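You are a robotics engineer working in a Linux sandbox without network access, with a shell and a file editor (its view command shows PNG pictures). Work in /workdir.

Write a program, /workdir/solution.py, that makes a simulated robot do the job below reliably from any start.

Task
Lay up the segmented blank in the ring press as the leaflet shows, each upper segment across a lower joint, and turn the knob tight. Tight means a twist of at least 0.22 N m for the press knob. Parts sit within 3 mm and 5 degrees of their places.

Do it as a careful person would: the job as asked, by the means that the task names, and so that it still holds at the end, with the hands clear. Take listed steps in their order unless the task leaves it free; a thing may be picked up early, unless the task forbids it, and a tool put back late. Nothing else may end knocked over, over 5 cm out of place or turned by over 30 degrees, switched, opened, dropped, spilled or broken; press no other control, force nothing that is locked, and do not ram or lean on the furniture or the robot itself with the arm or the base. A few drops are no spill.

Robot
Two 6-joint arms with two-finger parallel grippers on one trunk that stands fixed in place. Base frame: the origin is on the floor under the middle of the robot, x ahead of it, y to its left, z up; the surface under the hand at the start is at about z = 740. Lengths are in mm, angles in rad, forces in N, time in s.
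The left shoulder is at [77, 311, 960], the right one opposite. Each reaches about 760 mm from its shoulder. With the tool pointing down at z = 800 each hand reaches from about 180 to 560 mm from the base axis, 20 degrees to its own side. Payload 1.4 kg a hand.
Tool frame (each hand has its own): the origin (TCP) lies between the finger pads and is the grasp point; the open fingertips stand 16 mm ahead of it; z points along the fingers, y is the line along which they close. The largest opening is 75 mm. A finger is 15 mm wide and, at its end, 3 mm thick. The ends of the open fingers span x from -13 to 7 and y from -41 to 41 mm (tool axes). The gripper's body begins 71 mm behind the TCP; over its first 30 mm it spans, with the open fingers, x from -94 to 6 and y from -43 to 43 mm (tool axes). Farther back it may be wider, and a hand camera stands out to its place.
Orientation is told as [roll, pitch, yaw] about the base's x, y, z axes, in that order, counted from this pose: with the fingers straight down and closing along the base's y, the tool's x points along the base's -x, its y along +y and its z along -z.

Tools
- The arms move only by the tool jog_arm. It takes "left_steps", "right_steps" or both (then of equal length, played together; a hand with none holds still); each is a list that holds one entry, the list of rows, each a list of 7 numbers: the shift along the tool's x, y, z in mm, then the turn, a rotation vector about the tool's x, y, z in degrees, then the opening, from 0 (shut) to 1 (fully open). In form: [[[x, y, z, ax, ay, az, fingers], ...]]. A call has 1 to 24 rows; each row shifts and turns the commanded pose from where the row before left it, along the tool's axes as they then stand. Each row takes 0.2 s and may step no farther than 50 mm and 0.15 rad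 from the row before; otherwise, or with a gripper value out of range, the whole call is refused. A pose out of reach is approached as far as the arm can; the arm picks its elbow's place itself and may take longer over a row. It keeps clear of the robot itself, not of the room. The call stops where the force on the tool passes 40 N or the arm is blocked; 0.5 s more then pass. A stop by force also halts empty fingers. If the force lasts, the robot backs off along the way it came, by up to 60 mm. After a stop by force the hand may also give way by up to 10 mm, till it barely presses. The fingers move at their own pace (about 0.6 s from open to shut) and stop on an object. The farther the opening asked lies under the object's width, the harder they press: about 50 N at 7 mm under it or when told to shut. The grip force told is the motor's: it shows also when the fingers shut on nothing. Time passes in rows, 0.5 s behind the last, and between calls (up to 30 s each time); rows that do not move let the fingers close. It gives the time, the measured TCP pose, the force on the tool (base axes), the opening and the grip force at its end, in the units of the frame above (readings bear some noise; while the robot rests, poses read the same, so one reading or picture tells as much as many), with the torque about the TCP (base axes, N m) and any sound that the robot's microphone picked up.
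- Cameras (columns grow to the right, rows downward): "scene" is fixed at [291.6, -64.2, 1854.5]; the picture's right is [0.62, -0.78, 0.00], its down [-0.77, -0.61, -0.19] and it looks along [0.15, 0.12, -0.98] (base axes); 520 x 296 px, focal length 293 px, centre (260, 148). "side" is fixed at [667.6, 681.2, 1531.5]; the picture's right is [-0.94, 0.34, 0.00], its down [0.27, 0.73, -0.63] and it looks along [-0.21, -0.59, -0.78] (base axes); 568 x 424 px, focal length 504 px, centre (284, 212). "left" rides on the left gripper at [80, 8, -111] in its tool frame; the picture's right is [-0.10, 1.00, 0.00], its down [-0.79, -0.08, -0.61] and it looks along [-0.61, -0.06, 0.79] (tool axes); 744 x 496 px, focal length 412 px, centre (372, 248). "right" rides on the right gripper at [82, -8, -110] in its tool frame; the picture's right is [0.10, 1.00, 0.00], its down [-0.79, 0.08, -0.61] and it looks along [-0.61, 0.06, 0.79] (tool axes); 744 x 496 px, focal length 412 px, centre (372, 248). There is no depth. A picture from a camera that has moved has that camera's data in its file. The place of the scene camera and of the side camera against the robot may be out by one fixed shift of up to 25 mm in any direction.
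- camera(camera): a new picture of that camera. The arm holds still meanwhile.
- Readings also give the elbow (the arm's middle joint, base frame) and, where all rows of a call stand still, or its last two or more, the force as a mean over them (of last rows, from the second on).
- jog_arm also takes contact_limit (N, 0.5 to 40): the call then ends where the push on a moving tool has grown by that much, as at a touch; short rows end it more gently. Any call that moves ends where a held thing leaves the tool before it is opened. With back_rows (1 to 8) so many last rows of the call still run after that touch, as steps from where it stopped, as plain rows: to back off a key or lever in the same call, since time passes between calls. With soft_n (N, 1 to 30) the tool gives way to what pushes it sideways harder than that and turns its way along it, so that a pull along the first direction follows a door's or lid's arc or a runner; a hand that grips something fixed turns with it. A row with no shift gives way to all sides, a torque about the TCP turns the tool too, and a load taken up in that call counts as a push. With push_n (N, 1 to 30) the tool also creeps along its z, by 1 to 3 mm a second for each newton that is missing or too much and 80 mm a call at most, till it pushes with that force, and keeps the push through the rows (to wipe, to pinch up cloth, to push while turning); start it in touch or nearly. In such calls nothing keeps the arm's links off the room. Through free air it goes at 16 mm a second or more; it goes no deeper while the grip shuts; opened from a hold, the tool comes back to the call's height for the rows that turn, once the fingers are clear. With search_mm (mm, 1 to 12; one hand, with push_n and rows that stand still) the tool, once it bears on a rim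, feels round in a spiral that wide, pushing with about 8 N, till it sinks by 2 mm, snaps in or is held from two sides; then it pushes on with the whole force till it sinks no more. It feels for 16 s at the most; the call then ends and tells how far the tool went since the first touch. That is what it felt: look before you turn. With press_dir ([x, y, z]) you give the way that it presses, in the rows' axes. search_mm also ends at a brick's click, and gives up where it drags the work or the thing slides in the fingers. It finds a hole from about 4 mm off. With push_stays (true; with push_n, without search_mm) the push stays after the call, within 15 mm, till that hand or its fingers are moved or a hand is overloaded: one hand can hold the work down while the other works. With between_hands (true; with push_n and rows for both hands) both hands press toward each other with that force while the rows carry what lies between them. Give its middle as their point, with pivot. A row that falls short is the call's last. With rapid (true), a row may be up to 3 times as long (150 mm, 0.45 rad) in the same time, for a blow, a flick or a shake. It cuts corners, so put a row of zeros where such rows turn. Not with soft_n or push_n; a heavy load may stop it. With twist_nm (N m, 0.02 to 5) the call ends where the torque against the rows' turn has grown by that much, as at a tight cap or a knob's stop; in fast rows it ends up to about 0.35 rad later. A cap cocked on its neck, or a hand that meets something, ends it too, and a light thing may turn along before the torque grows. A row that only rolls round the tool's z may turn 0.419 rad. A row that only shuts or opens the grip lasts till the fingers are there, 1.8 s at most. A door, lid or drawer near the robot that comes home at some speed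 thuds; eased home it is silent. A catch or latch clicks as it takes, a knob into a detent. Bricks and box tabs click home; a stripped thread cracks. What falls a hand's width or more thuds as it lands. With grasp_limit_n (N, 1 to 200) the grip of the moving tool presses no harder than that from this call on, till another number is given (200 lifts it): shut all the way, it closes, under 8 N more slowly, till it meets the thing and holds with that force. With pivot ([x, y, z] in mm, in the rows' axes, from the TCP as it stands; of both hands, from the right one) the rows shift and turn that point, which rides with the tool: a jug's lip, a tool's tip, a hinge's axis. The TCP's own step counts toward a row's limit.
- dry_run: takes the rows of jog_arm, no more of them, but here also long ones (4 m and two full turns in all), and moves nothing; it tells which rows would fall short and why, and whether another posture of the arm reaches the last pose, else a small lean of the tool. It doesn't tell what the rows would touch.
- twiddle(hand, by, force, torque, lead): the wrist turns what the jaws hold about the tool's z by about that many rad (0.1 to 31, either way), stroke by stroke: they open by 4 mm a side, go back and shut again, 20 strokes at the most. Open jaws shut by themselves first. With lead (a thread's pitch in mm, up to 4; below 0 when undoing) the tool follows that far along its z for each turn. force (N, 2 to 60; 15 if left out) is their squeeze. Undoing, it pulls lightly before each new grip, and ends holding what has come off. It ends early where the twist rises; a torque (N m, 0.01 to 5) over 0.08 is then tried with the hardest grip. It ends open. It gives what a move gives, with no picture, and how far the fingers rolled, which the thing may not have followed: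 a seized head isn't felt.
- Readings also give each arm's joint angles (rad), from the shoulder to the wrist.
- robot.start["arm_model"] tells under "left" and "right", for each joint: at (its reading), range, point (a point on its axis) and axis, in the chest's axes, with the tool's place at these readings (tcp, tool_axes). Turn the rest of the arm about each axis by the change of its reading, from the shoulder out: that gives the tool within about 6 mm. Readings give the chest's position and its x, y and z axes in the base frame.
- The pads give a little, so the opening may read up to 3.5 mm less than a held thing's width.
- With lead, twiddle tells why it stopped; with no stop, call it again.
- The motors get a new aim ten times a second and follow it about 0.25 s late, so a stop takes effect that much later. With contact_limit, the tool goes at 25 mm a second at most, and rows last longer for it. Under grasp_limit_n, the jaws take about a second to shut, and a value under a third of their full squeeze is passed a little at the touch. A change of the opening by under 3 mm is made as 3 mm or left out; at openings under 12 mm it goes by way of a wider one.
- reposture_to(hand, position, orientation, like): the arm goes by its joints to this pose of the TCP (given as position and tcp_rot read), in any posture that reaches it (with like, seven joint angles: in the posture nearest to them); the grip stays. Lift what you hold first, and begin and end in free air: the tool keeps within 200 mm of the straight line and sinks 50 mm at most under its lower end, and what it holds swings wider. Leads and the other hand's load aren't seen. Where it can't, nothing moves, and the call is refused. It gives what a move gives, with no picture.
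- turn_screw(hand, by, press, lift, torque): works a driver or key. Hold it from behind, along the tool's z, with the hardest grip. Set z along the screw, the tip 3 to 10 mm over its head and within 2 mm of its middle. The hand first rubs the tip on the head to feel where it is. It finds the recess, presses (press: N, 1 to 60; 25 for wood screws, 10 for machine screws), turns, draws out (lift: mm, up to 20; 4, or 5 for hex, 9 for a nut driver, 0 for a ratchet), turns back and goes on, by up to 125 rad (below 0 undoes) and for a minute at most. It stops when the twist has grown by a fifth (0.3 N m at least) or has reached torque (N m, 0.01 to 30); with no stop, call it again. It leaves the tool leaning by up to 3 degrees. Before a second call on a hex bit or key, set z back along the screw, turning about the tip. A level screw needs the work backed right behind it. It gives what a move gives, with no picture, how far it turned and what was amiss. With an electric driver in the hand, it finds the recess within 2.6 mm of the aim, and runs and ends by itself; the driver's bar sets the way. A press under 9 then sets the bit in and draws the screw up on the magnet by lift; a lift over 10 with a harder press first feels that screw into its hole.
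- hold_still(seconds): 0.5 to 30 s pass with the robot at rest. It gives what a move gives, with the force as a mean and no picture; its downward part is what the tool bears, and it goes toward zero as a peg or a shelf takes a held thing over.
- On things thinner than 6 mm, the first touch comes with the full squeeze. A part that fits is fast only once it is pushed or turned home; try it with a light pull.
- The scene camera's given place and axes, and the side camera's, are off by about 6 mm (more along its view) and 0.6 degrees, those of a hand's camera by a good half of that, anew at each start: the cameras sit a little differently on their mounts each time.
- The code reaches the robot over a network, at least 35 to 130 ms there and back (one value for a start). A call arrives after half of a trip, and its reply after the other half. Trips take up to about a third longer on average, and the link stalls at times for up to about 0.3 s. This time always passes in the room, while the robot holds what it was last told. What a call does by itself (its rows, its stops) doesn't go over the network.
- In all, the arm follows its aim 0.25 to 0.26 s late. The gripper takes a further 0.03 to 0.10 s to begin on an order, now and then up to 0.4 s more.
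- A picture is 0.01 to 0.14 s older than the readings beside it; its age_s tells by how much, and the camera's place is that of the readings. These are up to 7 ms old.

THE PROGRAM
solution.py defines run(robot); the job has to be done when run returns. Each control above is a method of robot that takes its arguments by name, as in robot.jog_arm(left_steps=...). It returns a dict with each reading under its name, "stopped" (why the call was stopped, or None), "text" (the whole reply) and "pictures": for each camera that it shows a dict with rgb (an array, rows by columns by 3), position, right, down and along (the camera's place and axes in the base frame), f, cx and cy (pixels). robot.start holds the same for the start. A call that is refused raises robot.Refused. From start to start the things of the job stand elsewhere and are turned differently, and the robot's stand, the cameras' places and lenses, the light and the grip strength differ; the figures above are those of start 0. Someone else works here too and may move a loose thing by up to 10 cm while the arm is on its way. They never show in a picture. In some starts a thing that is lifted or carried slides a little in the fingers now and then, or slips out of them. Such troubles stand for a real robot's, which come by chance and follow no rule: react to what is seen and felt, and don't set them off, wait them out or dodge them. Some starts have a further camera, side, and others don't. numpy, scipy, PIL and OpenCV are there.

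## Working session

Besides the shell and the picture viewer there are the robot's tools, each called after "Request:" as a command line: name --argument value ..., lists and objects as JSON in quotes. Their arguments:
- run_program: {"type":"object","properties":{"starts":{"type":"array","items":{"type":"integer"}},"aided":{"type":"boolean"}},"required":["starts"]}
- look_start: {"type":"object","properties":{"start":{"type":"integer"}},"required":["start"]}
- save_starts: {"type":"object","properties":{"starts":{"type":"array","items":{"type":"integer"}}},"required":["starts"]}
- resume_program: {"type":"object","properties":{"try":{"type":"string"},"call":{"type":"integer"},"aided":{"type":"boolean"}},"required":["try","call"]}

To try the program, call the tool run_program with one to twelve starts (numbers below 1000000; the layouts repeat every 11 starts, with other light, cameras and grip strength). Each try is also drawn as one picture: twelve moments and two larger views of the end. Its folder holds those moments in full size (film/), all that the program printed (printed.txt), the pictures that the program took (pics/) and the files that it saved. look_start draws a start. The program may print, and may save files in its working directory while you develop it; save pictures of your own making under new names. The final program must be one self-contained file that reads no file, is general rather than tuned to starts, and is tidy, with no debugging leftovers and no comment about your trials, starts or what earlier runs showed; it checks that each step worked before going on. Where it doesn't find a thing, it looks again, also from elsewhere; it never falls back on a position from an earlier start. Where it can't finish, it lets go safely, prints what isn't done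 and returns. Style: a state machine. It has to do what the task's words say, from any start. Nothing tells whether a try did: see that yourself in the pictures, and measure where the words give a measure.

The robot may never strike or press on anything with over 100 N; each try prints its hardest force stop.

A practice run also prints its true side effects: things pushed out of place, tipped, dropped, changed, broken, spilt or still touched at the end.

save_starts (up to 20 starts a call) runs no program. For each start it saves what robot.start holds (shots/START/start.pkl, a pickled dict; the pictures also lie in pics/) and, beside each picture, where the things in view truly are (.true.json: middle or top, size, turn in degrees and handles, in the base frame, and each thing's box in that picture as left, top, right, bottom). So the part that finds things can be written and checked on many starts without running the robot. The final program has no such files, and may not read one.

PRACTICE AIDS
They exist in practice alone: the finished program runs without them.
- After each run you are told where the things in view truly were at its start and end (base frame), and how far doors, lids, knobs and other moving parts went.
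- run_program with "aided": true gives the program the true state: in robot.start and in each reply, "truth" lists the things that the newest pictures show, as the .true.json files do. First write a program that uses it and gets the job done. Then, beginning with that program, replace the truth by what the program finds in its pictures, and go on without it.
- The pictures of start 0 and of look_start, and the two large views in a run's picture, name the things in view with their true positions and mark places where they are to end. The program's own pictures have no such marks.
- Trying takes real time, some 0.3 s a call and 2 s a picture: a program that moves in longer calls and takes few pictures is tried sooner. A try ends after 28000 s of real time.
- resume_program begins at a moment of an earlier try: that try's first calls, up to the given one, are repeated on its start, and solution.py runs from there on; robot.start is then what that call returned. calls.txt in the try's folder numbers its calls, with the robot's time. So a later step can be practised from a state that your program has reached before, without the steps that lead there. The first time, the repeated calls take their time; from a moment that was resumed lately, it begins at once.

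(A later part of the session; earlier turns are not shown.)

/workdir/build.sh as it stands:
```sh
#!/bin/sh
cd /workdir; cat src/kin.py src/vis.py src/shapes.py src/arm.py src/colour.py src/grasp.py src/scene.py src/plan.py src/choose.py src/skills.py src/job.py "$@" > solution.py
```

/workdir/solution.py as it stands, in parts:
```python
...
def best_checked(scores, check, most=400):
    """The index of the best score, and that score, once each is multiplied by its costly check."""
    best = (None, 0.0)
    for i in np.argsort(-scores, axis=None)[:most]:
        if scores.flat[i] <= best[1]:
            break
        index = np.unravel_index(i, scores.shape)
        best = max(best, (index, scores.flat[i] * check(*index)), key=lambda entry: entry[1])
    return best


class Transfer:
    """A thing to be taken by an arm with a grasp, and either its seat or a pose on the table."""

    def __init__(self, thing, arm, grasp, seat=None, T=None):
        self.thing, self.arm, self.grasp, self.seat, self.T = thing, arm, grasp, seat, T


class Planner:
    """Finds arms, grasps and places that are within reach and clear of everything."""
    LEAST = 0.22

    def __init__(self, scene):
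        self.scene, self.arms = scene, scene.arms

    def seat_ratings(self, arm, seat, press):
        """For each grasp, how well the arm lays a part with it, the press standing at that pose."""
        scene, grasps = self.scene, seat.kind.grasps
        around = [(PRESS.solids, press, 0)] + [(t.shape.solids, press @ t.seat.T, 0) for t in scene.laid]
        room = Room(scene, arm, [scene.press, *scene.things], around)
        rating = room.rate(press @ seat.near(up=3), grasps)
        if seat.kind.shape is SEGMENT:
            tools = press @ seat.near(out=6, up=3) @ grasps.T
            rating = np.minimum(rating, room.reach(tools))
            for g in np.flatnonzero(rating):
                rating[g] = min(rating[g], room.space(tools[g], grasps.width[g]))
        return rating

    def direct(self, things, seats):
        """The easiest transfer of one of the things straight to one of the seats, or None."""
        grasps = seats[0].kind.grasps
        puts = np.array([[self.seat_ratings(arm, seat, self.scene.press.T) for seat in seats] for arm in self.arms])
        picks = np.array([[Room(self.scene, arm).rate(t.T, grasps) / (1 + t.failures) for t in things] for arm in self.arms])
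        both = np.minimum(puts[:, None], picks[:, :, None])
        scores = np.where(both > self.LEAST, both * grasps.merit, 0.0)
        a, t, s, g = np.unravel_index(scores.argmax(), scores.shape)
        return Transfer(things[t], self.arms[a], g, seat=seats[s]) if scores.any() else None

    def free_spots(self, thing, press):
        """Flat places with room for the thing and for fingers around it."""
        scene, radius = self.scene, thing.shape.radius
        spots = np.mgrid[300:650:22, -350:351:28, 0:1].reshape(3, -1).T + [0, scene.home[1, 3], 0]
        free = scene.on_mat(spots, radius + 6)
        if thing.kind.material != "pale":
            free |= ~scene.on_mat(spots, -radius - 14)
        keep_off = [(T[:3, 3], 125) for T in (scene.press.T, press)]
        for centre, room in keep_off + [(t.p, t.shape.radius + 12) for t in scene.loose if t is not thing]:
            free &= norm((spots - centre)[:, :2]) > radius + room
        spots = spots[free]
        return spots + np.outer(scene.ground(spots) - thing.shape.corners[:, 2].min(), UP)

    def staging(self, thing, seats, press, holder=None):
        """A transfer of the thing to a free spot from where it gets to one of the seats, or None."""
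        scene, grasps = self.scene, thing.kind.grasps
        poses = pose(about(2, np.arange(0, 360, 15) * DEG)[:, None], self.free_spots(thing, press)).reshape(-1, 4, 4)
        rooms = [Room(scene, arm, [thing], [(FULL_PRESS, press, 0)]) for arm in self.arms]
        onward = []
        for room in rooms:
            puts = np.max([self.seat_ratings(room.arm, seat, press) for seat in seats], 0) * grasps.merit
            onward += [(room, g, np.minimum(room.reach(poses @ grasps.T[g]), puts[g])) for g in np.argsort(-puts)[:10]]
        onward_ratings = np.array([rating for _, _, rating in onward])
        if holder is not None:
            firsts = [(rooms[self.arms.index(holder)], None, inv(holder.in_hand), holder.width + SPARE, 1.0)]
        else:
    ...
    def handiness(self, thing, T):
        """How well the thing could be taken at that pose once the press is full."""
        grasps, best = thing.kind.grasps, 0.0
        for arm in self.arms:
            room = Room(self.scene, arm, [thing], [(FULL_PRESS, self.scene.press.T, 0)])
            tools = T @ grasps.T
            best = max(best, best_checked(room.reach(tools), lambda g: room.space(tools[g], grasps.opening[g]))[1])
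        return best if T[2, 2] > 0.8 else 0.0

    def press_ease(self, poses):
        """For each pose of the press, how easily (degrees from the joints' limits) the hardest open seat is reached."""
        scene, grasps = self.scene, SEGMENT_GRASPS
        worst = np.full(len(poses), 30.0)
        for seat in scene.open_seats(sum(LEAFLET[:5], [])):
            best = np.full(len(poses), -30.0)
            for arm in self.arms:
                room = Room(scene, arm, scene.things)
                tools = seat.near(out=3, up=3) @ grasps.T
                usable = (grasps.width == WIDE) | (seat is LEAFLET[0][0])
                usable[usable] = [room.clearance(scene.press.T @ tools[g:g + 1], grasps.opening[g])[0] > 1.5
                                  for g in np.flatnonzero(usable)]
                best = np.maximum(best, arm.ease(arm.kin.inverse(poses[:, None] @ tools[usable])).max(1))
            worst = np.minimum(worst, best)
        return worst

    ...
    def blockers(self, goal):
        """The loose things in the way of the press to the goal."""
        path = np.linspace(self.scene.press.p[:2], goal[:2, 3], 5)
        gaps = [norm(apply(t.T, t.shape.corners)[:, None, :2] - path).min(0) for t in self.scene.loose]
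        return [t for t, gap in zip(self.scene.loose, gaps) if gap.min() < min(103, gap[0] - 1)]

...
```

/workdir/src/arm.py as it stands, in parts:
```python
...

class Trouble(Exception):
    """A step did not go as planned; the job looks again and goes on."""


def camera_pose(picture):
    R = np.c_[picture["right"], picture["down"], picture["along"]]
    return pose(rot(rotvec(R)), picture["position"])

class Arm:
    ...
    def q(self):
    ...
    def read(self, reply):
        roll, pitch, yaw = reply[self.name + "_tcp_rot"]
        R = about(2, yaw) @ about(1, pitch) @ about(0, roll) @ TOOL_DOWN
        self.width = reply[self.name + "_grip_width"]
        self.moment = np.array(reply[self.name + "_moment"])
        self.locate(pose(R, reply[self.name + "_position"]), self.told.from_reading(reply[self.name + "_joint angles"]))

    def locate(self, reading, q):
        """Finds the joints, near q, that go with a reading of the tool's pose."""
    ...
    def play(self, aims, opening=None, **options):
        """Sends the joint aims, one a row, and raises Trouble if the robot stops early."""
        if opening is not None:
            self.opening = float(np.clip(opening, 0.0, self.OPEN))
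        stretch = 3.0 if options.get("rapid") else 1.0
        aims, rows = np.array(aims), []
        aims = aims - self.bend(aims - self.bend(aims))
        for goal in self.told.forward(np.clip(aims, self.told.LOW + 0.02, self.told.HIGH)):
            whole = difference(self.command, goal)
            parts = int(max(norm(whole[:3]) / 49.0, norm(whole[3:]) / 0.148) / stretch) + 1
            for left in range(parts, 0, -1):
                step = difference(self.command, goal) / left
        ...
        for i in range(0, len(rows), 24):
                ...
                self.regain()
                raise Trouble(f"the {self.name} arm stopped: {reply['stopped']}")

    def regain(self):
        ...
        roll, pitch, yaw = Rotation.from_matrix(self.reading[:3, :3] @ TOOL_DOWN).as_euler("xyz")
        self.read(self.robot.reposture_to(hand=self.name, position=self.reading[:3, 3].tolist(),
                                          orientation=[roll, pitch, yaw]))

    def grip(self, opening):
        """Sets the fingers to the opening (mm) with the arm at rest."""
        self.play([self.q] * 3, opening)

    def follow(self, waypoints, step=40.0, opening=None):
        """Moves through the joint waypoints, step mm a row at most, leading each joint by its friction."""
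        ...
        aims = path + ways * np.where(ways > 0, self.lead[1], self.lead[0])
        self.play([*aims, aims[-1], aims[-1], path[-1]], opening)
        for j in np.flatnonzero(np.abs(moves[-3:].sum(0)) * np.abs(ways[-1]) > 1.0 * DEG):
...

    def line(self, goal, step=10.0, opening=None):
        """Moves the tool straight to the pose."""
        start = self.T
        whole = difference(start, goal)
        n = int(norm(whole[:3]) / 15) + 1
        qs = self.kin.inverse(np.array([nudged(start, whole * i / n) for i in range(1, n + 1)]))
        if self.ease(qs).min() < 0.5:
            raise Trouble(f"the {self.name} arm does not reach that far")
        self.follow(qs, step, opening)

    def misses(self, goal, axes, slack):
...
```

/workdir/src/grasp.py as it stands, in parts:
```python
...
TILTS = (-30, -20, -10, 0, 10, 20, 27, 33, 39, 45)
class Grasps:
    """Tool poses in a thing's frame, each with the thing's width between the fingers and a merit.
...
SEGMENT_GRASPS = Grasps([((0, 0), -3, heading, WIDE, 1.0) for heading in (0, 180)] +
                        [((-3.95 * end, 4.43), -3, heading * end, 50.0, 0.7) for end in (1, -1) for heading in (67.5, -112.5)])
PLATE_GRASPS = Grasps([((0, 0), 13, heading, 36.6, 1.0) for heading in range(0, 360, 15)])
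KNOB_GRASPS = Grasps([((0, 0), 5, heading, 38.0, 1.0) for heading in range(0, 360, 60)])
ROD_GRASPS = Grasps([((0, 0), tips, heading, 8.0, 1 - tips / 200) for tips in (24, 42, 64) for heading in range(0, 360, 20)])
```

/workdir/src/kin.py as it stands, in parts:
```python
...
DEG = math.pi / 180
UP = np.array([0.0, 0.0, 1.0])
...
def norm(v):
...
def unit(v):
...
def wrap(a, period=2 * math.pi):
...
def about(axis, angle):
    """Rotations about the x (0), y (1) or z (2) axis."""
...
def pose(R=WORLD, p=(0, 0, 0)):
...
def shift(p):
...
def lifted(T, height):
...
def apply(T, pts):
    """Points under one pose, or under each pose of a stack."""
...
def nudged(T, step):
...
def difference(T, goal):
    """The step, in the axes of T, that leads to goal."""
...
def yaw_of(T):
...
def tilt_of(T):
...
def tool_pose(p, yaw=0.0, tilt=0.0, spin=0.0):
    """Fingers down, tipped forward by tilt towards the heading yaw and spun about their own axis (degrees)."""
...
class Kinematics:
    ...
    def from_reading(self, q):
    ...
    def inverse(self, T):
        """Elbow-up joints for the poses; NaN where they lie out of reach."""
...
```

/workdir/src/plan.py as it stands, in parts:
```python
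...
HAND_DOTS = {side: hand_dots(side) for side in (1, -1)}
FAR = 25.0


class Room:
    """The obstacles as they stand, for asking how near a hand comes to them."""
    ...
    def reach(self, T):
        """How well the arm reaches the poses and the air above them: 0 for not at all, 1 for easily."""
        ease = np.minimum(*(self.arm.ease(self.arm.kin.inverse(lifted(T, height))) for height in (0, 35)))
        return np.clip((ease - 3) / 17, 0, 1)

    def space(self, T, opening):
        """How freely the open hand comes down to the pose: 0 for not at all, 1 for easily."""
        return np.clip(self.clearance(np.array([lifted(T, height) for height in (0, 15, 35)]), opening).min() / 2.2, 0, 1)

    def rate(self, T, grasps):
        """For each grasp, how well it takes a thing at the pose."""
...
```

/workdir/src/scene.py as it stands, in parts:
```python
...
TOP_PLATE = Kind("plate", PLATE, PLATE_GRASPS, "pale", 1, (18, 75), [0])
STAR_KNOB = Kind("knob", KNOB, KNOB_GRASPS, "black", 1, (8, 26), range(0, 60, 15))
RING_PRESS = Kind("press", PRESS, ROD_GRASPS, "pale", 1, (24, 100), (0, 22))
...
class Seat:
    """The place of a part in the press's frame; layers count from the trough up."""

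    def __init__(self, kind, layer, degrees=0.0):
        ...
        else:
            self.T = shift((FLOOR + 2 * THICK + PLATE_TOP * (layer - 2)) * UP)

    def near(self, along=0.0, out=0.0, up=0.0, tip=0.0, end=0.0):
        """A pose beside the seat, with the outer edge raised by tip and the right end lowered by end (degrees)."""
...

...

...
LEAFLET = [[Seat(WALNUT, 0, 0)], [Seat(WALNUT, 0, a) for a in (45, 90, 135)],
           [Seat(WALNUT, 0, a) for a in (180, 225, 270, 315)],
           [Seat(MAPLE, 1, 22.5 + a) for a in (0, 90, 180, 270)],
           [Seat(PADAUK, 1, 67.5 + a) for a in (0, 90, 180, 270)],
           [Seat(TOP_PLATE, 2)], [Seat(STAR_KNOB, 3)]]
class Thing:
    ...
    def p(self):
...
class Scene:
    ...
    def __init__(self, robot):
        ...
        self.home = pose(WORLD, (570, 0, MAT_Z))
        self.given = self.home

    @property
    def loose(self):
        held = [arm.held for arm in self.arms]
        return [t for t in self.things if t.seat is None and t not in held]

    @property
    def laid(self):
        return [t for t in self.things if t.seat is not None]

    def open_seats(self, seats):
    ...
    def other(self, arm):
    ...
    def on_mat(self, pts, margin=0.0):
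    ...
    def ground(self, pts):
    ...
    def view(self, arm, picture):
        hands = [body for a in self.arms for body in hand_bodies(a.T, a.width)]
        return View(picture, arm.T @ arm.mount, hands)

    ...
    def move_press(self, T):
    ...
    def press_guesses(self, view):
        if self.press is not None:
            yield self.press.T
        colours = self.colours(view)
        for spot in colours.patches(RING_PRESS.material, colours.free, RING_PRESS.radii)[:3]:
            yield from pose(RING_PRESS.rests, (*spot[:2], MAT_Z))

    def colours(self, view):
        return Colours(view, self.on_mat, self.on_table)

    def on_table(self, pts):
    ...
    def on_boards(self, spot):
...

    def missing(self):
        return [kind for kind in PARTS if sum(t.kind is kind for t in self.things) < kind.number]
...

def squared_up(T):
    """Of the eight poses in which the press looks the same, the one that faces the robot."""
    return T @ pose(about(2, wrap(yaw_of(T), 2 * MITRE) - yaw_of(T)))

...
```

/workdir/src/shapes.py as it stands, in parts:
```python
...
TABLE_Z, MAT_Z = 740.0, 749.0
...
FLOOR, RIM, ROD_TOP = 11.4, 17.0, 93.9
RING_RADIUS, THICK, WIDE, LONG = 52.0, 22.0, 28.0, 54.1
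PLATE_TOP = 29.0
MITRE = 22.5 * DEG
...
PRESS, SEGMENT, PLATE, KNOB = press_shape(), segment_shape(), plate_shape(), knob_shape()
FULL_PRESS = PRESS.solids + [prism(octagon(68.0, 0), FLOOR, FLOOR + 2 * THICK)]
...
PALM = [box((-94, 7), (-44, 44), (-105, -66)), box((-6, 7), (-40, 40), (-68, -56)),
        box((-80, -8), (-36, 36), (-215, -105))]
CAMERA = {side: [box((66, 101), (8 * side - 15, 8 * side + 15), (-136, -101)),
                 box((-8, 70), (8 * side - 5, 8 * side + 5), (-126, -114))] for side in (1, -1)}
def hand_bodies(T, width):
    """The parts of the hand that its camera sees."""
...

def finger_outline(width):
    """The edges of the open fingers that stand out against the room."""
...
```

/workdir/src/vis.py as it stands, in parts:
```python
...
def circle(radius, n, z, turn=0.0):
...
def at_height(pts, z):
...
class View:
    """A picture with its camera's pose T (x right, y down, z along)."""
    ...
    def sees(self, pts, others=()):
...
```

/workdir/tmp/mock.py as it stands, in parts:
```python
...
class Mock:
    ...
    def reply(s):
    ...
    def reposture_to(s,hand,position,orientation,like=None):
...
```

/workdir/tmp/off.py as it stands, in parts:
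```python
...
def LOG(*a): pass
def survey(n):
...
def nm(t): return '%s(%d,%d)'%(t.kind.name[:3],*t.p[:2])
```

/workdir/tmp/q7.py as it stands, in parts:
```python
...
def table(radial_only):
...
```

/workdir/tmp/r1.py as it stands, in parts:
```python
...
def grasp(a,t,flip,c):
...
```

```bash
cd /workdir && cp -r src src_015 && python3 - <<'E'
import re
def sub(f,a,b,n=1):
    s=open(f).read();assert s.count(a)>=1,(f,a);open(f,'w').write(s.replace(a,b) if n==0 else s.replace(a,b,n))
# ---- arm
f='src/arm.py'
sub(f,'''class Trouble(Exception):
    """A step did not go as planned; the job looks again and goes on."""
''','''class Trouble(Exception):
    """A step did not go as planned; the job looks again and goes on."""


class Stopped(Trouble):
    """The robot ended a move early."""
''')
sub(f,'''        self.moment = np.array(reply[self.name + "_moment"])
        self.locate(pose(R, reply[self.name + "_position"]), self.told.from_reading(reply[self.name + "_joint angles"]))''',
'''        self.moment = np.array(reply[self.name + "_moment"])
        self.angles = list(reply[self.name + "_joint angles"])
        self.locate(pose(R, reply[self.name + "_position"]), self.told.from_reading(self.angles))''')
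sub(f,'''and raises Trouble if the robot stops early''','''and raises Stopped if the robot stops early''')
sub(f,'''raise Trouble(f"the {self.name} arm stopped''','''raise Stopped(f"the {self.name} arm stopped''')
sub(f,'''        self.read(self.robot.reposture_to(hand=self.name, position=self.reading[:3, 3].tolist(),
                                          orientation=[roll, pitch, yaw]))
''','''        try:
            self.read(self.robot.reposture_to(hand=self.name, position=self.reading[:3, 3].tolist(),
                                              orientation=[roll, pitch, yaw], like=self.angles))
        except self.robot.Refused as refusal:
            LOG("REFUSED", refusal)
''')
sub(f,'''    def follow(self, waypoints, step=40.0, opening=None):''','''    def follow(self, waypoints, step=40.0, opening=None, **options):''')
sub(f,'''path[-1]], opening)''','''path[-1]], opening, **options)''')
sub(f,'''    def line(self, goal, step=10.0, opening=None):
        """Moves the tool straight to the pose."""
        start = self.T
        whole = difference(start, goal)
        n = int(norm(whole[:3]) / 15) + 1
        qs = self.kin.inverse(np.array([nudged(start, whole * i / n) for i in range(1, n + 1)]))
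        if self.ease(qs).min() < 0.5:
            raise Trouble(f"the {self.name} arm does not reach that far")
        self.follow(qs, step, opening)
''','''    def trace(self, poses, step=10.0, **options):
        """Moves the tool through the poses."""
        qs = self.kin.inverse(np.array(poses))
        if self.ease(qs).min() < 0.5:
            raise Trouble(f"the {self.name} arm does not reach that far")
        self.follow(qs, step, **options)

    def line(self, goal, step=10.0):
        """Moves the tool straight to the pose."""
        start = self.T
        whole = difference(start, goal)
        n = int(norm(whole[:3]) / 15) + 1
        self.trace([nudged(start, whole * i / n) for i in range(1, n + 1)], step)
''')
# ---- shapes
f='src/shapes.py'
sub(f,'''def finger_outline(width):''','''def whole_hand(side, T, width):
    return hand_bodies(T, width) + [(PALM[2:] + CAMERA[side], T, 1.5)]


def finger_outline(width):''')
# ---- grasp
f='src/grasp.py'
sub(f,'''KNOB_GRASPS = Grasps([((0, 0), 5, heading, 38.0, 1.0) for heading in range(0, 360, 60)])''',
'''KNOB_GRASPS = Grasps([((0, 0), 5, heading, 37.0, 1.0) for heading in range(0, 360, 60)] +
                     [((0, 0), 7, heading, 41.5, 0.5) for heading in range(30, 360, 60)])''')
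# ---- scene
f='src/scene.py'
sub(f,'''(8, 26), range(0, 60, 15))''','''(7, 26), range(0, 60, 15),
                 [(about(0, 27 * DEG), range(0, 360, 30))])''')
sub(f,'''        self.given = self.home

    @property
    def loose''','''        self.given = self.home
        self.grid = np.mgrid[250:751:25, -550:551:25, 0:1].reshape(3, -1).T.astype(float)
        self.unseen = np.ones(len(self.grid))

    @property
    def spots(self):
        """Points all over the part of the table where things may lie."""
        return self.grid + (0, self.home[1, 3], MAT_Z + 10)

    @property
    def loose''')
sub(f,'''        hands = [body for a in self.arms for body in hand_bodies(a.T, a.width)]
        return View(picture, arm.T @ arm.mount, hands)''','''        other = self.other(arm)
        return View(picture, arm.T @ arm.mount, hand_bodies(arm.T, arm.width) + whole_hand(other.side, other.T, other.width))''')
sub(f,'''            yield self.press.T
''','''            yield from self.press.T @ pose(RING_PRESS.rests)
''')
sub(f,'''        colours = self.colours(view)
        for thing in self.loose:
            if norm''','''        colours = self.colours(view)
        around = self.spots[:, None] + circle(28, 4, 0)
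        shown = view.sees(around.reshape(-1, 3), [self.press.body]).reshape(-1, 4).all(1)
        self.unseen *= np.where(shown, np.clip((norm(self.spots - view.eye) - 330) / 300, 0.1, 1.0), 1.0)
        for thing in self.loose:
            if norm''')
sub(f,'''    def missing(self):''','''    def least_seen(self, near):
        """The spot around which the most table has not been seen well, spots near the given one coming first."""
        spots = self.spots
        wanted = self.unseen * (norm(spots - self.press.p) > 90) * [not self.on_boards(spot) for spot in spots]
        close = norm(spots[:, None] - spots) < 90
        best = (close @ wanted / (250 + norm(spots - near))).argmax()
        self.unseen[close[best]] *= 0.5
        return spots[best]

    def missing(self):''')
sub(f,'''def squared_up(T):
    """Of the eight poses in which the press looks the same, the one that faces the robot."""
    return T @ pose(about(2, wrap(yaw_of(T), 2 * MITRE) - yaw_of(T)))''','''def squared_up(T, yaw=0.0):
    """Of the eight poses in which the press looks the same, the one that is turned most nearly by the yaw."""
    return T @ pose(about(2, wrap(yaw_of(T) - yaw, 2 * MITRE) + yaw - yaw_of(T)))''')
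# ---- plan
f='src/plan.py'
sub(f,'''for height in (0, 35)))
        return np.clip((ease - 3) / 17, 0, 1)''','''for height in (0, LIFT)))
        return np.clip((ease - 3) / 17, 0, 1)''')
sub(f,'''for height in (0, 15, 35)]''','''for height in (0, LIFT / 2, LIFT)]''')
sub(f,'''FAR = 25.0
''','''FAR, LIFT = 25.0, 32.0
''')
E
cat > src/choose.py <<'E'


# --------------------------------------------------------------------------- choosing how to do a step

def best_checked(scores, check, most=400):
    """The index of the best score, and that score, once each is multiplied by its costly check."""
    best = (None, 0.0)
    for i in np.argsort(-scores, axis=None)[:most]:
        if scores.flat[i] <= best[1]:
            break
        index = np.unravel_index(i, scores.shape)
        best = max(best, (index, scores.flat[i] * check(*index)), key=lambda entry: entry[1])
    return best


def turned(T, degrees):
    """The pose, or one pose for each angle, turned about its own z."""
    return T @ pose(about(2, np.asarray(degrees) * DEG))


class Transfer:
    """A thing to be taken by an arm with a grasp, and either its seat or a pose on the table."""

    def __init__(self, thing, arm, grasp, seat=None, T=None):
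        self.thing, self.arm, self.grasp, self.seat, self.T = thing, arm, grasp, seat, T


class Planner:
    """Finds arms, grasps and places that are within reach and clear of everything."""
    LEAST = 0.22

    def __init__(self, scene):
        self.scene, self.arms = scene, scene.arms
        self.random = np.random.default_rng(0)

    def whim(self, thing, shape):
        """Factors for scores that bring other ways to the fore once a thing has given trouble."""
        return 1 - min(0.15 * thing.failures, 0.6) * self.random.random(shape)

    def press_room(self, arm, press):
        """The room around the press and what is laid in it, were it to stand at that pose."""
        scene = self.scene
        around = [(PRESS.solids, press, 0)] + [(t.shape.solids, press @ t.seat.T, 0) for t in scene.laid]
        return Room(scene, arm, [scene.press, *scene.things], around)

    def seat_ratings(self, arm, seat, press):
        """For each grasp, how well the arm lays a part with it, the press standing at that pose."""
        room, grasps = self.press_room(arm, press), seat.kind.grasps
        if seat.kind.shape is not SEGMENT:
            rating = np.minimum(room.rate(press @ seat.T, grasps), room.reach(press @ seat.near(up=seat.travel) @ grasps.T))
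            return np.tile(rating.reshape(-1, len(TILTS)).max(0), len(rating) // len(TILTS))
        tools = press @ seat.near(out=6, up=3) @ grasps.T
        rating = np.minimum(room.rate(press @ seat.near(up=3), grasps), room.reach(tools))
        for g in np.flatnonzero(rating):
            rating[g] = min(rating[g], room.space(tools[g], grasps.width[g]))
        return rating

    def direct(self, things, seats):
        """The easiest transfer of one of the things straight to one of the seats, or None."""
        grasps = seats[0].kind.grasps
        puts = np.array([[self.seat_ratings(arm, seat, self.scene.press.T) for seat in seats] for arm in self.arms])
        picks = np.array([[Room(self.scene, arm).rate(t.T, grasps) for t in things] for arm in self.arms])
        both = np.minimum(puts[:, None], picks[:, :, None])
        merits = np.array([grasps.merit * self.whim(t, len(grasps.T)) / (1 + t.failures) for t in things])
        scores = np.where(both > self.LEAST, both * merits[:, None], 0.0)
        a, t, s, g = np.unravel_index(scores.argmax(), scores.shape)
        return Transfer(things[t], self.arms[a], g, seat=seats[s]) if scores.any() else None

    def free_spots(self, thing, press):
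        """Flat places with room for the thing and for fingers around it."""
        scene, radius = self.scene, thing.shape.radius
        spots = np.mgrid[300:650:22, -350:351:28, 0:1].reshape(3, -1).T + [0, scene.home[1, 3], 0]
        free = scene.on_mat(spots, radius + 6)
        if thing.kind.material != "pale":
            free |= ~scene.on_mat(spots, -radius - 14)
        keep_off = [(T[:3, 3], 125) for T in (scene.press.T, press)]
        for centre, room in keep_off + [(t.p, t.shape.radius + 12) for t in scene.loose if t is not thing]:
            free &= norm((spots - centre)[:, :2]) > radius + room
        spots = spots[free]
        return spots + np.outer(scene.ground(spots) - thing.shape.corners[:, 2].min(), UP)

    def staging(self, thing, seats, press, begun=None):
        """A transfer of the thing to a free spot from where it gets to one of the seats, or None.

        With a transfer that is begun, its arm and grasp are kept.
        """
        scene, grasps = self.scene, thing.kind.grasps
        poses = pose(about(2, np.arange(0, 360, 15) * DEG)[:, None], self.free_spots(thing, press)).reshape(-1, 4, 4)
        rooms = [Room(scene, arm, [thing], [(FULL_PRESS, press, 0)]) for arm in self.arms]
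        firsts, onward = [], []
        for room in rooms:
            if begun is None:
                picks = Room(scene, room.arm).rate(thing.T, grasps) * grasps.merit * self.whim(thing, len(grasps.T))
                firsts += [(room, g, picks[g]) for g in np.argsort(-picks)[:4] if picks[g] > 0.08]
            elif begun.arm is room.arm:
                firsts += [(room, begun.grasp, 1.0)]
        if not firsts or not len(poses):
            return None
        for room in rooms:
            puts = np.max([self.seat_ratings(room.arm, seat, press) for seat in seats], 0) * grasps.merit
            onward += [(room, g, np.minimum(room.reach(poses @ grasps.T[g]), puts[g])) for g in np.argsort(-puts)[:10]]
        onward_ratings = np.array([rating for _, _, rating in onward])
        nearness = 1 - norm(poses[:, :3, 3] - thing.p) / 2500 - norm(poses[:, :3, 3] - press[:3, 3]) / 2500
        scores = np.array([room.reach(poses @ grasps.T[g]) * rating for room, g, rating in firsts]) * nearness
        scores *= (0.1 + onward_ratings.max(0)) * self.whim(thing, len(poses))

        def check(i, n):
            steps = [firsts[i]] + [onward[onward_ratings[:, n].argmax()]] * bool(onward_ratings[:, n].any())
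            return min(room.space(poses[n] @ grasps.T[g], grasps.opening[g]) for room, g, _ in steps)

        index, _ = best_checked(scores, check)
        return index and Transfer(thing, firsts[index[0]][0].arm, firsts[index[0]][1], T=poses[index[1]])

    def handiness(self, thing, T):
        """How well the thing could be taken at that pose once the press is full."""
        grasps, best = thing.kind.grasps, 0.0
        for arm in self.arms:
            room = Room(self.scene, arm, [thing], [(FULL_PRESS, self.scene.press.T, 0)])
            tools = T @ grasps.T
            best = max(best, best_checked(room.reach(tools), lambda g: room.space(tools[g], grasps.opening[g]))[1])
        return best if T[2, 2] > 0.8 else 0.0

    def press_ease(self, poses):
        """For each pose of the press, how easily (degrees from the joints' limits) the hardest open seat is reached."""
        scene, grasps = self.scene, SEGMENT_GRASPS
        worst = np.full(len(poses), 30.0)
        for seat in scene.open_seats(sum(LEAFLET[:5], [])):
            best = np.full(len(poses), -30.0)
            for arm in self.arms:
                room = Room(scene, arm, scene.things)
                tools = seat.near(out=4, up=3) @ grasps.T
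                usable = (grasps.width == WIDE) | (seat is LEAFLET[0][0])
                usable[usable] = [room.space(scene.press.T @ tools[g], grasps.opening[g]) > 0.6 for g in np.flatnonzero(usable)]
                eases = [arm.ease(arm.kin.inverse(lifted(poses[:, None] @ tools[usable], up))) for up in (0, LIFT)]
                best = np.maximum(best, np.minimum(*eases).max(1, initial=-30.0))
            worst = np.minimum(worst, best)
        return worst

    def working_pose(self):
        """Where the press should stand: with every seat in easy reach, and not far from where it is."""
        scene = self.scene
        steps = np.concatenate([circle(length, 24, 0) for length in (30, 45, 60, 72, 85, 100, 130, 170)])
        turns = np.array([0, -7, 7, -14, 14])
        poses = pose(about(2, yaw_of(scene.given) + turns * DEG)[:, None], scene.press.p + steps).reshape(-1, 4, 4)
        effort = np.repeat(np.abs(turns), len(steps)) / 3.5 + np.tile(norm(steps), len(turns)) / 12
        fit = scene.on_mat(poses[:, :3, 3], 62)
        poses, effort = poses[fit], effort[fit]
        ease = np.minimum(*(self.press_ease(turned(poses, turn)) for turn in (-3, 3)))
        return poses[(np.minimum(ease, 22) - effort - [0.7 * len(self.blockers(T)) for T in poses]).argmax()]

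    def blockers(self, goal):
        """The loose things in the way of the press to the goal."""
        path = np.linspace(self.scene.press.p[:2], goal[:2, 3], 5)
        gaps = [norm(apply(t.T, t.shape.corners)[:, None, :2] - path).min(0) for t in self.scene.loose]
        return [t for t, gap in zip(self.scene.loose, gaps) if gap.min() < min(106, gap[0] - 1)]

    def rod_grasp(self, goal):
        """The transfer with which the press is best drawn to the goal, or None."""
        scene, grasps = self.scene, ROD_GRASPS
        rooms = [Room(scene, arm) for arm in self.arms]
        ahead = [Room(scene, arm, [scene.press, *scene.laid]) for arm in self.arms]
        scores = np.array([np.minimum(room.reach(scene.press.T @ grasps.T), room.reach(goal @ grasps.T)) for room in rooms])
        index, _ = best_checked(scores * grasps.merit * self.whim(scene.press, scores.shape), lambda a, g: min(
            rooms[a].space(scene.press.T @ grasps.T[g], 30.0), ahead[a].space(goal @ grasps.T[g], 30.0)))
        return index and Transfer(scene.press, self.arms[index[0]], index[1], T=goal)

    def pulls(self, thing):
        """Shifts that would make the thing handier, or topple it if it lies on its side, with their gains."""
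        scene = self.scene
        if thing.T[2, 2] > 0.8:
            pulls = np.concatenate([circle(length, 16, 0) for length in (30, 50, 75)])
            farness = np.min([norm((thing.p + pulls - arm.kin.base)[:, :2]) for arm in self.arms], 0)
            gains = np.array([self.handiness(thing, shift(pull) @ thing.T) for pull in pulls])
            gains += 0.4 * np.clip((farness.max() - farness) / 150, 0, 1) ** 2 + 0.02
            gains *= np.where(scene.on_mat(thing.p + pulls, 12) == scene.on_mat(thing.p), 1.0, 0.4)
        else:
            pulls = np.outer((26, -26), unit(thing.T[:3, 2] * (1, 1, 0)))
            gains = np.array([0.3 + scene.on_mat(thing.p + pull) + 0.3 * scene.on_mat(thing.p + pull, 20) for pull in pulls])
        room, outline = Room(scene, self.arms[0], [thing]), at_height(apply(thing.T, thing.shape.dots), MAT_Z + 8)
        for i, pull in enumerate(pulls):
            gaps = room.gaps(outline + np.linspace(0.2 * pull, 1.1 * pull, 6)[:, None])
            gains[i] *= np.clip(gaps.min() / 5, 0.05, 1) * (1 - norm(pull) / 300) * scene.on_table(thing.p + 1.3 * pull)
        return pulls, gains * self.whim(thing, len(gains))

    def rake(self, thing):
        """An arm, a pose of its shut fingers behind the thing's top and their stroke from there; or None."""
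        scene, dots = self.scene, apply(thing.T, thing.shape.dots)
        top = dots[dots[:, 2] > dots[:, 2].max() - 12]
        level, middle = top[:, 2].max(), apply(thing.T, thing.shape.middle * UP)
        manners = np.array(list(itertools.product((0, -20, 20, -40, 40), (0, 20, 35, 45, 52, 58, 63),
                                                  (0, -45, 45, -90, 90, -105, 105))))
        backs = np.array([4, 9, 15, 22])
        pulls, gains = self.pulls(thing)
        best = (0.0,)
        for arm in self.arms:
            line = math.degrees(math.atan2(*(middle - arm.kin.base)[1::-1]))
            hands = np.array([tool_pose((0, 0, 0), line + turn, tilt, spin) for turn, tilt, spin in manners])
            lowest = apply(hands, [(x, y, 16) for x in (-6.5, 6.5) for y in (-3, 3)])[..., 2].min(1)
            touch = apply(hands, [(0, 0, 16)])[:, 0]
            touch = touch - hands[:, :3, 2] * np.maximum((touch[:, 2] - lowest - 7) / hands[:, 2, 2], 0)[:, None]
            hands = shift(np.c_[middle[:2] - touch[:, :2], level - 11 - lowest]) @ hands
            with_it, without = Room(scene, arm), Room(scene, arm, [thing])
            for i in np.argsort(-gains)[:10]:
                way = unit(pulls[i])
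                behind = ((middle - top) @ way).max()
                starts = shift(-np.outer(behind + 3 + backs, way))[:, None] @ hands
                ends = shift(pulls[i] - (behind + 5) * way) @ hands
                scores = np.minimum(with_it.reach(starts), without.reach(ends)) * (1 - manners[:, 1] / 250) * gains[i]
                scores *= (1 - backs[:, None] / 100) * self.whim(thing, scores.shape)
                index, score = best_checked(np.where(scores > best[0], scores, 0.0), lambda b, n: min(
                    with_it.space(starts[b, n], 0.0, 4.0), without.space(ends[n], 0.0, 4.0),
                    without.space((starts[b, n] + ends[n]) / 2, 0.0, 4.0)), 250)
                if score > best[0]:
                    best = (score, arm, starts[index], (ends[index[1]] - starts[index])[:3, 3])
        return best[1:] or None
E
python3 - <<'E'
def sub(f,a,b,n=1):
    s=open(f).read();assert s.count(a)>=1,(f,a);open(f,'w').write(s.replace(a,b,n))
f='/workdir/src/plan.py'
sub(f,'def space(self, T, opening):','def space(self, T, opening, enough=2.2):')
sub(f,'opening).min() / 2.2, 0, 1)','opening).min() / enough, 0, 1)')
f='/workdir/src/scene.py'
sub(f,'''            self.T = shift((FLOOR + 2 * THICK + PLATE_TOP * (layer - 2)) * UP)
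''','''            self.T = shift((FLOOR + 2 * THICK + PLATE_TOP * (layer - 2)) * UP)
        self.travel = ROD_TOP - self.T[2, 3]
''')
sub(f,'''"""The place of a part in the press's frame; layers count from the trough up."""''','''"""The place of a part in the press's frame, and how far it is under the rod's end; layers count from the trough up."""''')
E
cat > tmp/q8.py <<'E'
import sys;sys.path.insert(0,'/workdir/tmp')
from off import *
for n in map(int,sys.argv[1:]):
    S=survey(n);P=Planner(S);t0=time.time();g=P.working_pose();b=P.blockers(g)
    print(n,'goal',(g[:3,3]-S.press.p)[:2].round(),round((yaw_of(g)-yaw_of(S.press.T))/DEG),'ease',P.press_ease(g[None]).round(),[nm(t) for t in b],'%.1fs'%(time.time()-t0))
    for t in b:
        t0=time.time();seats=next(s for s in LEAFLET if s[0].kind is t.kind);tr=P.staging(t,seats,g) if t.T[2,2]>.8 else None
        print('   stage',nm(t),tr and (tr.arm.name,tr.grasp,tr.T[:2,3].round()),'%.1fs'%(time.time()-t0))
        if tr: t.T=tr.T
    tr=P.rod_grasp(g);print('   rod',tr and (tr.arm.name,tr.grasp));S.move_press(g)
    for t in S.loose:
        if P.handiness(t,t.T)<.3:
            t0=time.time();seats=next(s for s in LEAFLET if s[0].kind is t.kind);tr=P.staging(t,seats,g) if t.T[2,2]>.8 else None
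            if tr: print('   stage',nm(t));t.T=tr.T;continue
            r=P.rake(t)
            if r:
                a,T,pull=r;q=a.kin.inverse(T)
                print('   rake',nm(t),'t%d'%(tilt_of(t.T)/DEG),a.name,'tilt %d roll %d ease %d'%(tilt_of(T)/DEG,q[5]/DEG,a.ease(q)),pull[:2].round(),'%.1fs'%(time.time()-t0))
            else: print('   NO rake',nm(t))
E
(python3 tmp/q8.py 0 1 2 3 4 > tmp/o1.txt 2>&1 &) ; python3 tmp/q8.py 5 6 7 8 9 10 > tmp/o2.txt 2>&1; sleep 5; cat tmp/o1.txt tmp/o2.txt
```

```text
0 goal [-82.  22.] 0 ease [24.] ['wal(412,-32)'] 2.8s
   stage wal(412,-32) ('right', np.int64(15), array([344., -74.])) 0.1s
   rod ('right', np.int64(27))
   rake pad(701,-87) t0 right tilt 52 roll -101 ease 15 [-45. -45.] 1.2s
   rake map(712,44) t0 left tilt 52 roll -102 ease 10 [-88.   0.] 1.0s
   rake wal(379,95) t89 left tilt 0 roll -35 ease 36 [-31.  13.] 0.1s
1 goal [-72.   0.] 0 ease [25.] ['wal(429,12)'] 2.5s
   stage wal(429,12) ('left', np.int64(4), array([366.,  56.])) 0.1s
   rod ('right', np.int64(26))
   rake pad(703,-10) t2 left tilt 58 roll 59 ease 9 [-31. -76.] 2.6s
   rake map(700,69) t0 left tilt 52 roll 85 ease 12 [-29.  71.] 2.2s
2 goal [-87. -50.] -7 ease [22.] ['wal(431,86)', 'wal(497,21)'] 3.3s
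   stage wal(431,86) ('left', np.int64(4), array([366.,  -7.])) 0.1s
   stage wal(497,21) ('left', np.int64(15), array([476., 245.])) 0.1s
   rod ('left', np.int64(176))
   rake pad(695,45) t1 left tilt 58 roll 58 ease 19 [-54. -54.] 0.3s
3 goal [-60. -60.] 0 ease [24.] ['wal(419,56)'] 3.2s
   stage wal(419,56) ('left', np.int64(4), array([344., 133.])) 0.1s
   rod ('left', np.int64(175))
   rake pad(548,-284) t89 right tilt 35 roll -2 ease 46 [-2. 33.] 0.5s
   rake pad(698,48) t0 left tilt 58 roll 58 ease 19 [-58. -58.] 0.3s
4 goal [-70. -19.] 0 ease [24.] ['wal(411,29)', 'wal(411,131)', 'wal(443,209)'] 3.2s
   stage wal(411,29) ('right', np.int64(15), array([344.,  10.])) 0.1s
   stage wal(411,131) ('left', np.int64(5), array([344., 150.])) 0.1s
   stage wal(443,209) ('left', np.int64(5), array([454., 262.])) 0.1s
   rod ('left', np.int64(175))
   rake pad(695,-13) t0 right tilt 52 roll -56 ease 8 [  0. -82.] 1.1s
5 goal [-60.   0.] 0 ease [22.] [] 2.7s
   rod ('right', np.int64(26))
   stage pad(700,-125)
   rake pad(689,26) t0 right tilt 58 roll 85 ease 20 [-22.  53.] 2.1s
6 goal [-70. -19.] 0 ease [22.] ['wal(434,-51)'] 2.4s
   stage wal(434,-51) ('right', np.int64(14), array([366., -47.])) 0.1s
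   rod ('left', np.int64(166))
   rake pla(732,-274) t7 right tilt 58 roll 58 ease 19 [-58. -58.] 0.5s
   rake pad(708,44) t0 left tilt 58 roll 42 ease 14 [-29.  71.] 0.6s
7 goal [-72.   0.] 0 ease [24.] ['wal(401,-39)'] 3.5s
   stage wal(401,-39) ('left', np.int64(4), array([344., -86.])) 0.1s
   rod ('right', np.int64(16))
   rake pad(711,-149) t0 right tilt 52 roll -59 ease 18 [-48.  20.] 1.0s
   rake map(700,56) t0 left tilt 58 roll 44 ease 15 [-81. -34.] 1.2s
8 goal [-70. -19.] 0 ease [21.] ['wal(440,-5)'] 3.2s
   stage wal(440,-5) ('left', np.int64(5), array([344., -30.])) 0.1s
   rod ('right', np.int64(17))
   rake pla(723,-382) t0 right tilt 58 roll 57 ease 18 [-58. -24.] 1.8s
   rake pad(741,-90) t20 right tilt 63 roll -97 ease 16 [  0. -57.] 0.4s
   rake map(700,101) t1 left tilt 52 roll 85 ease 21 [-14.  34.] 1.4s
   rake wal(459,381) t88 left tilt 0 roll -42 ease 35 [ -2. -33.] 0.1s
9 goal [-74.  42.] 0 ease [23.] ['wal(427,102)', 'wal(426,24)'] 3.0s
   stage wal(427,102) ('left', np.int64(14), array([344.,  72.])) 0.1s
   stage wal(426,24) ('left', np.int64(5), array([366., 156.])) 0.1s
   rod ('left', np.int64(177))
   rake map(716,76) t0 left tilt 58 roll 58 ease 16 [-34. -14.] 2.2s
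10 goal [-72.   0.] 0 ease [23.] ['wal(447,-55)', 'wal(419,26)', 'wal(444,100)'] 2.4s
   stage wal(447,-55) ('right', np.int64(14), array([ 366., -105.])) 0.1s
   stage wal(419,26) ('right', np.int64(15), array([344.,  91.])) 0.1s
   stage wal(444,100) ('left', np.int64(5), array([366., 175.])) 0.1s
   rod ('left', np.int64(7))
   rake pad(705,9) t0 left tilt 58 roll 58 ease 17 [-31. -76.] 0.4s
```

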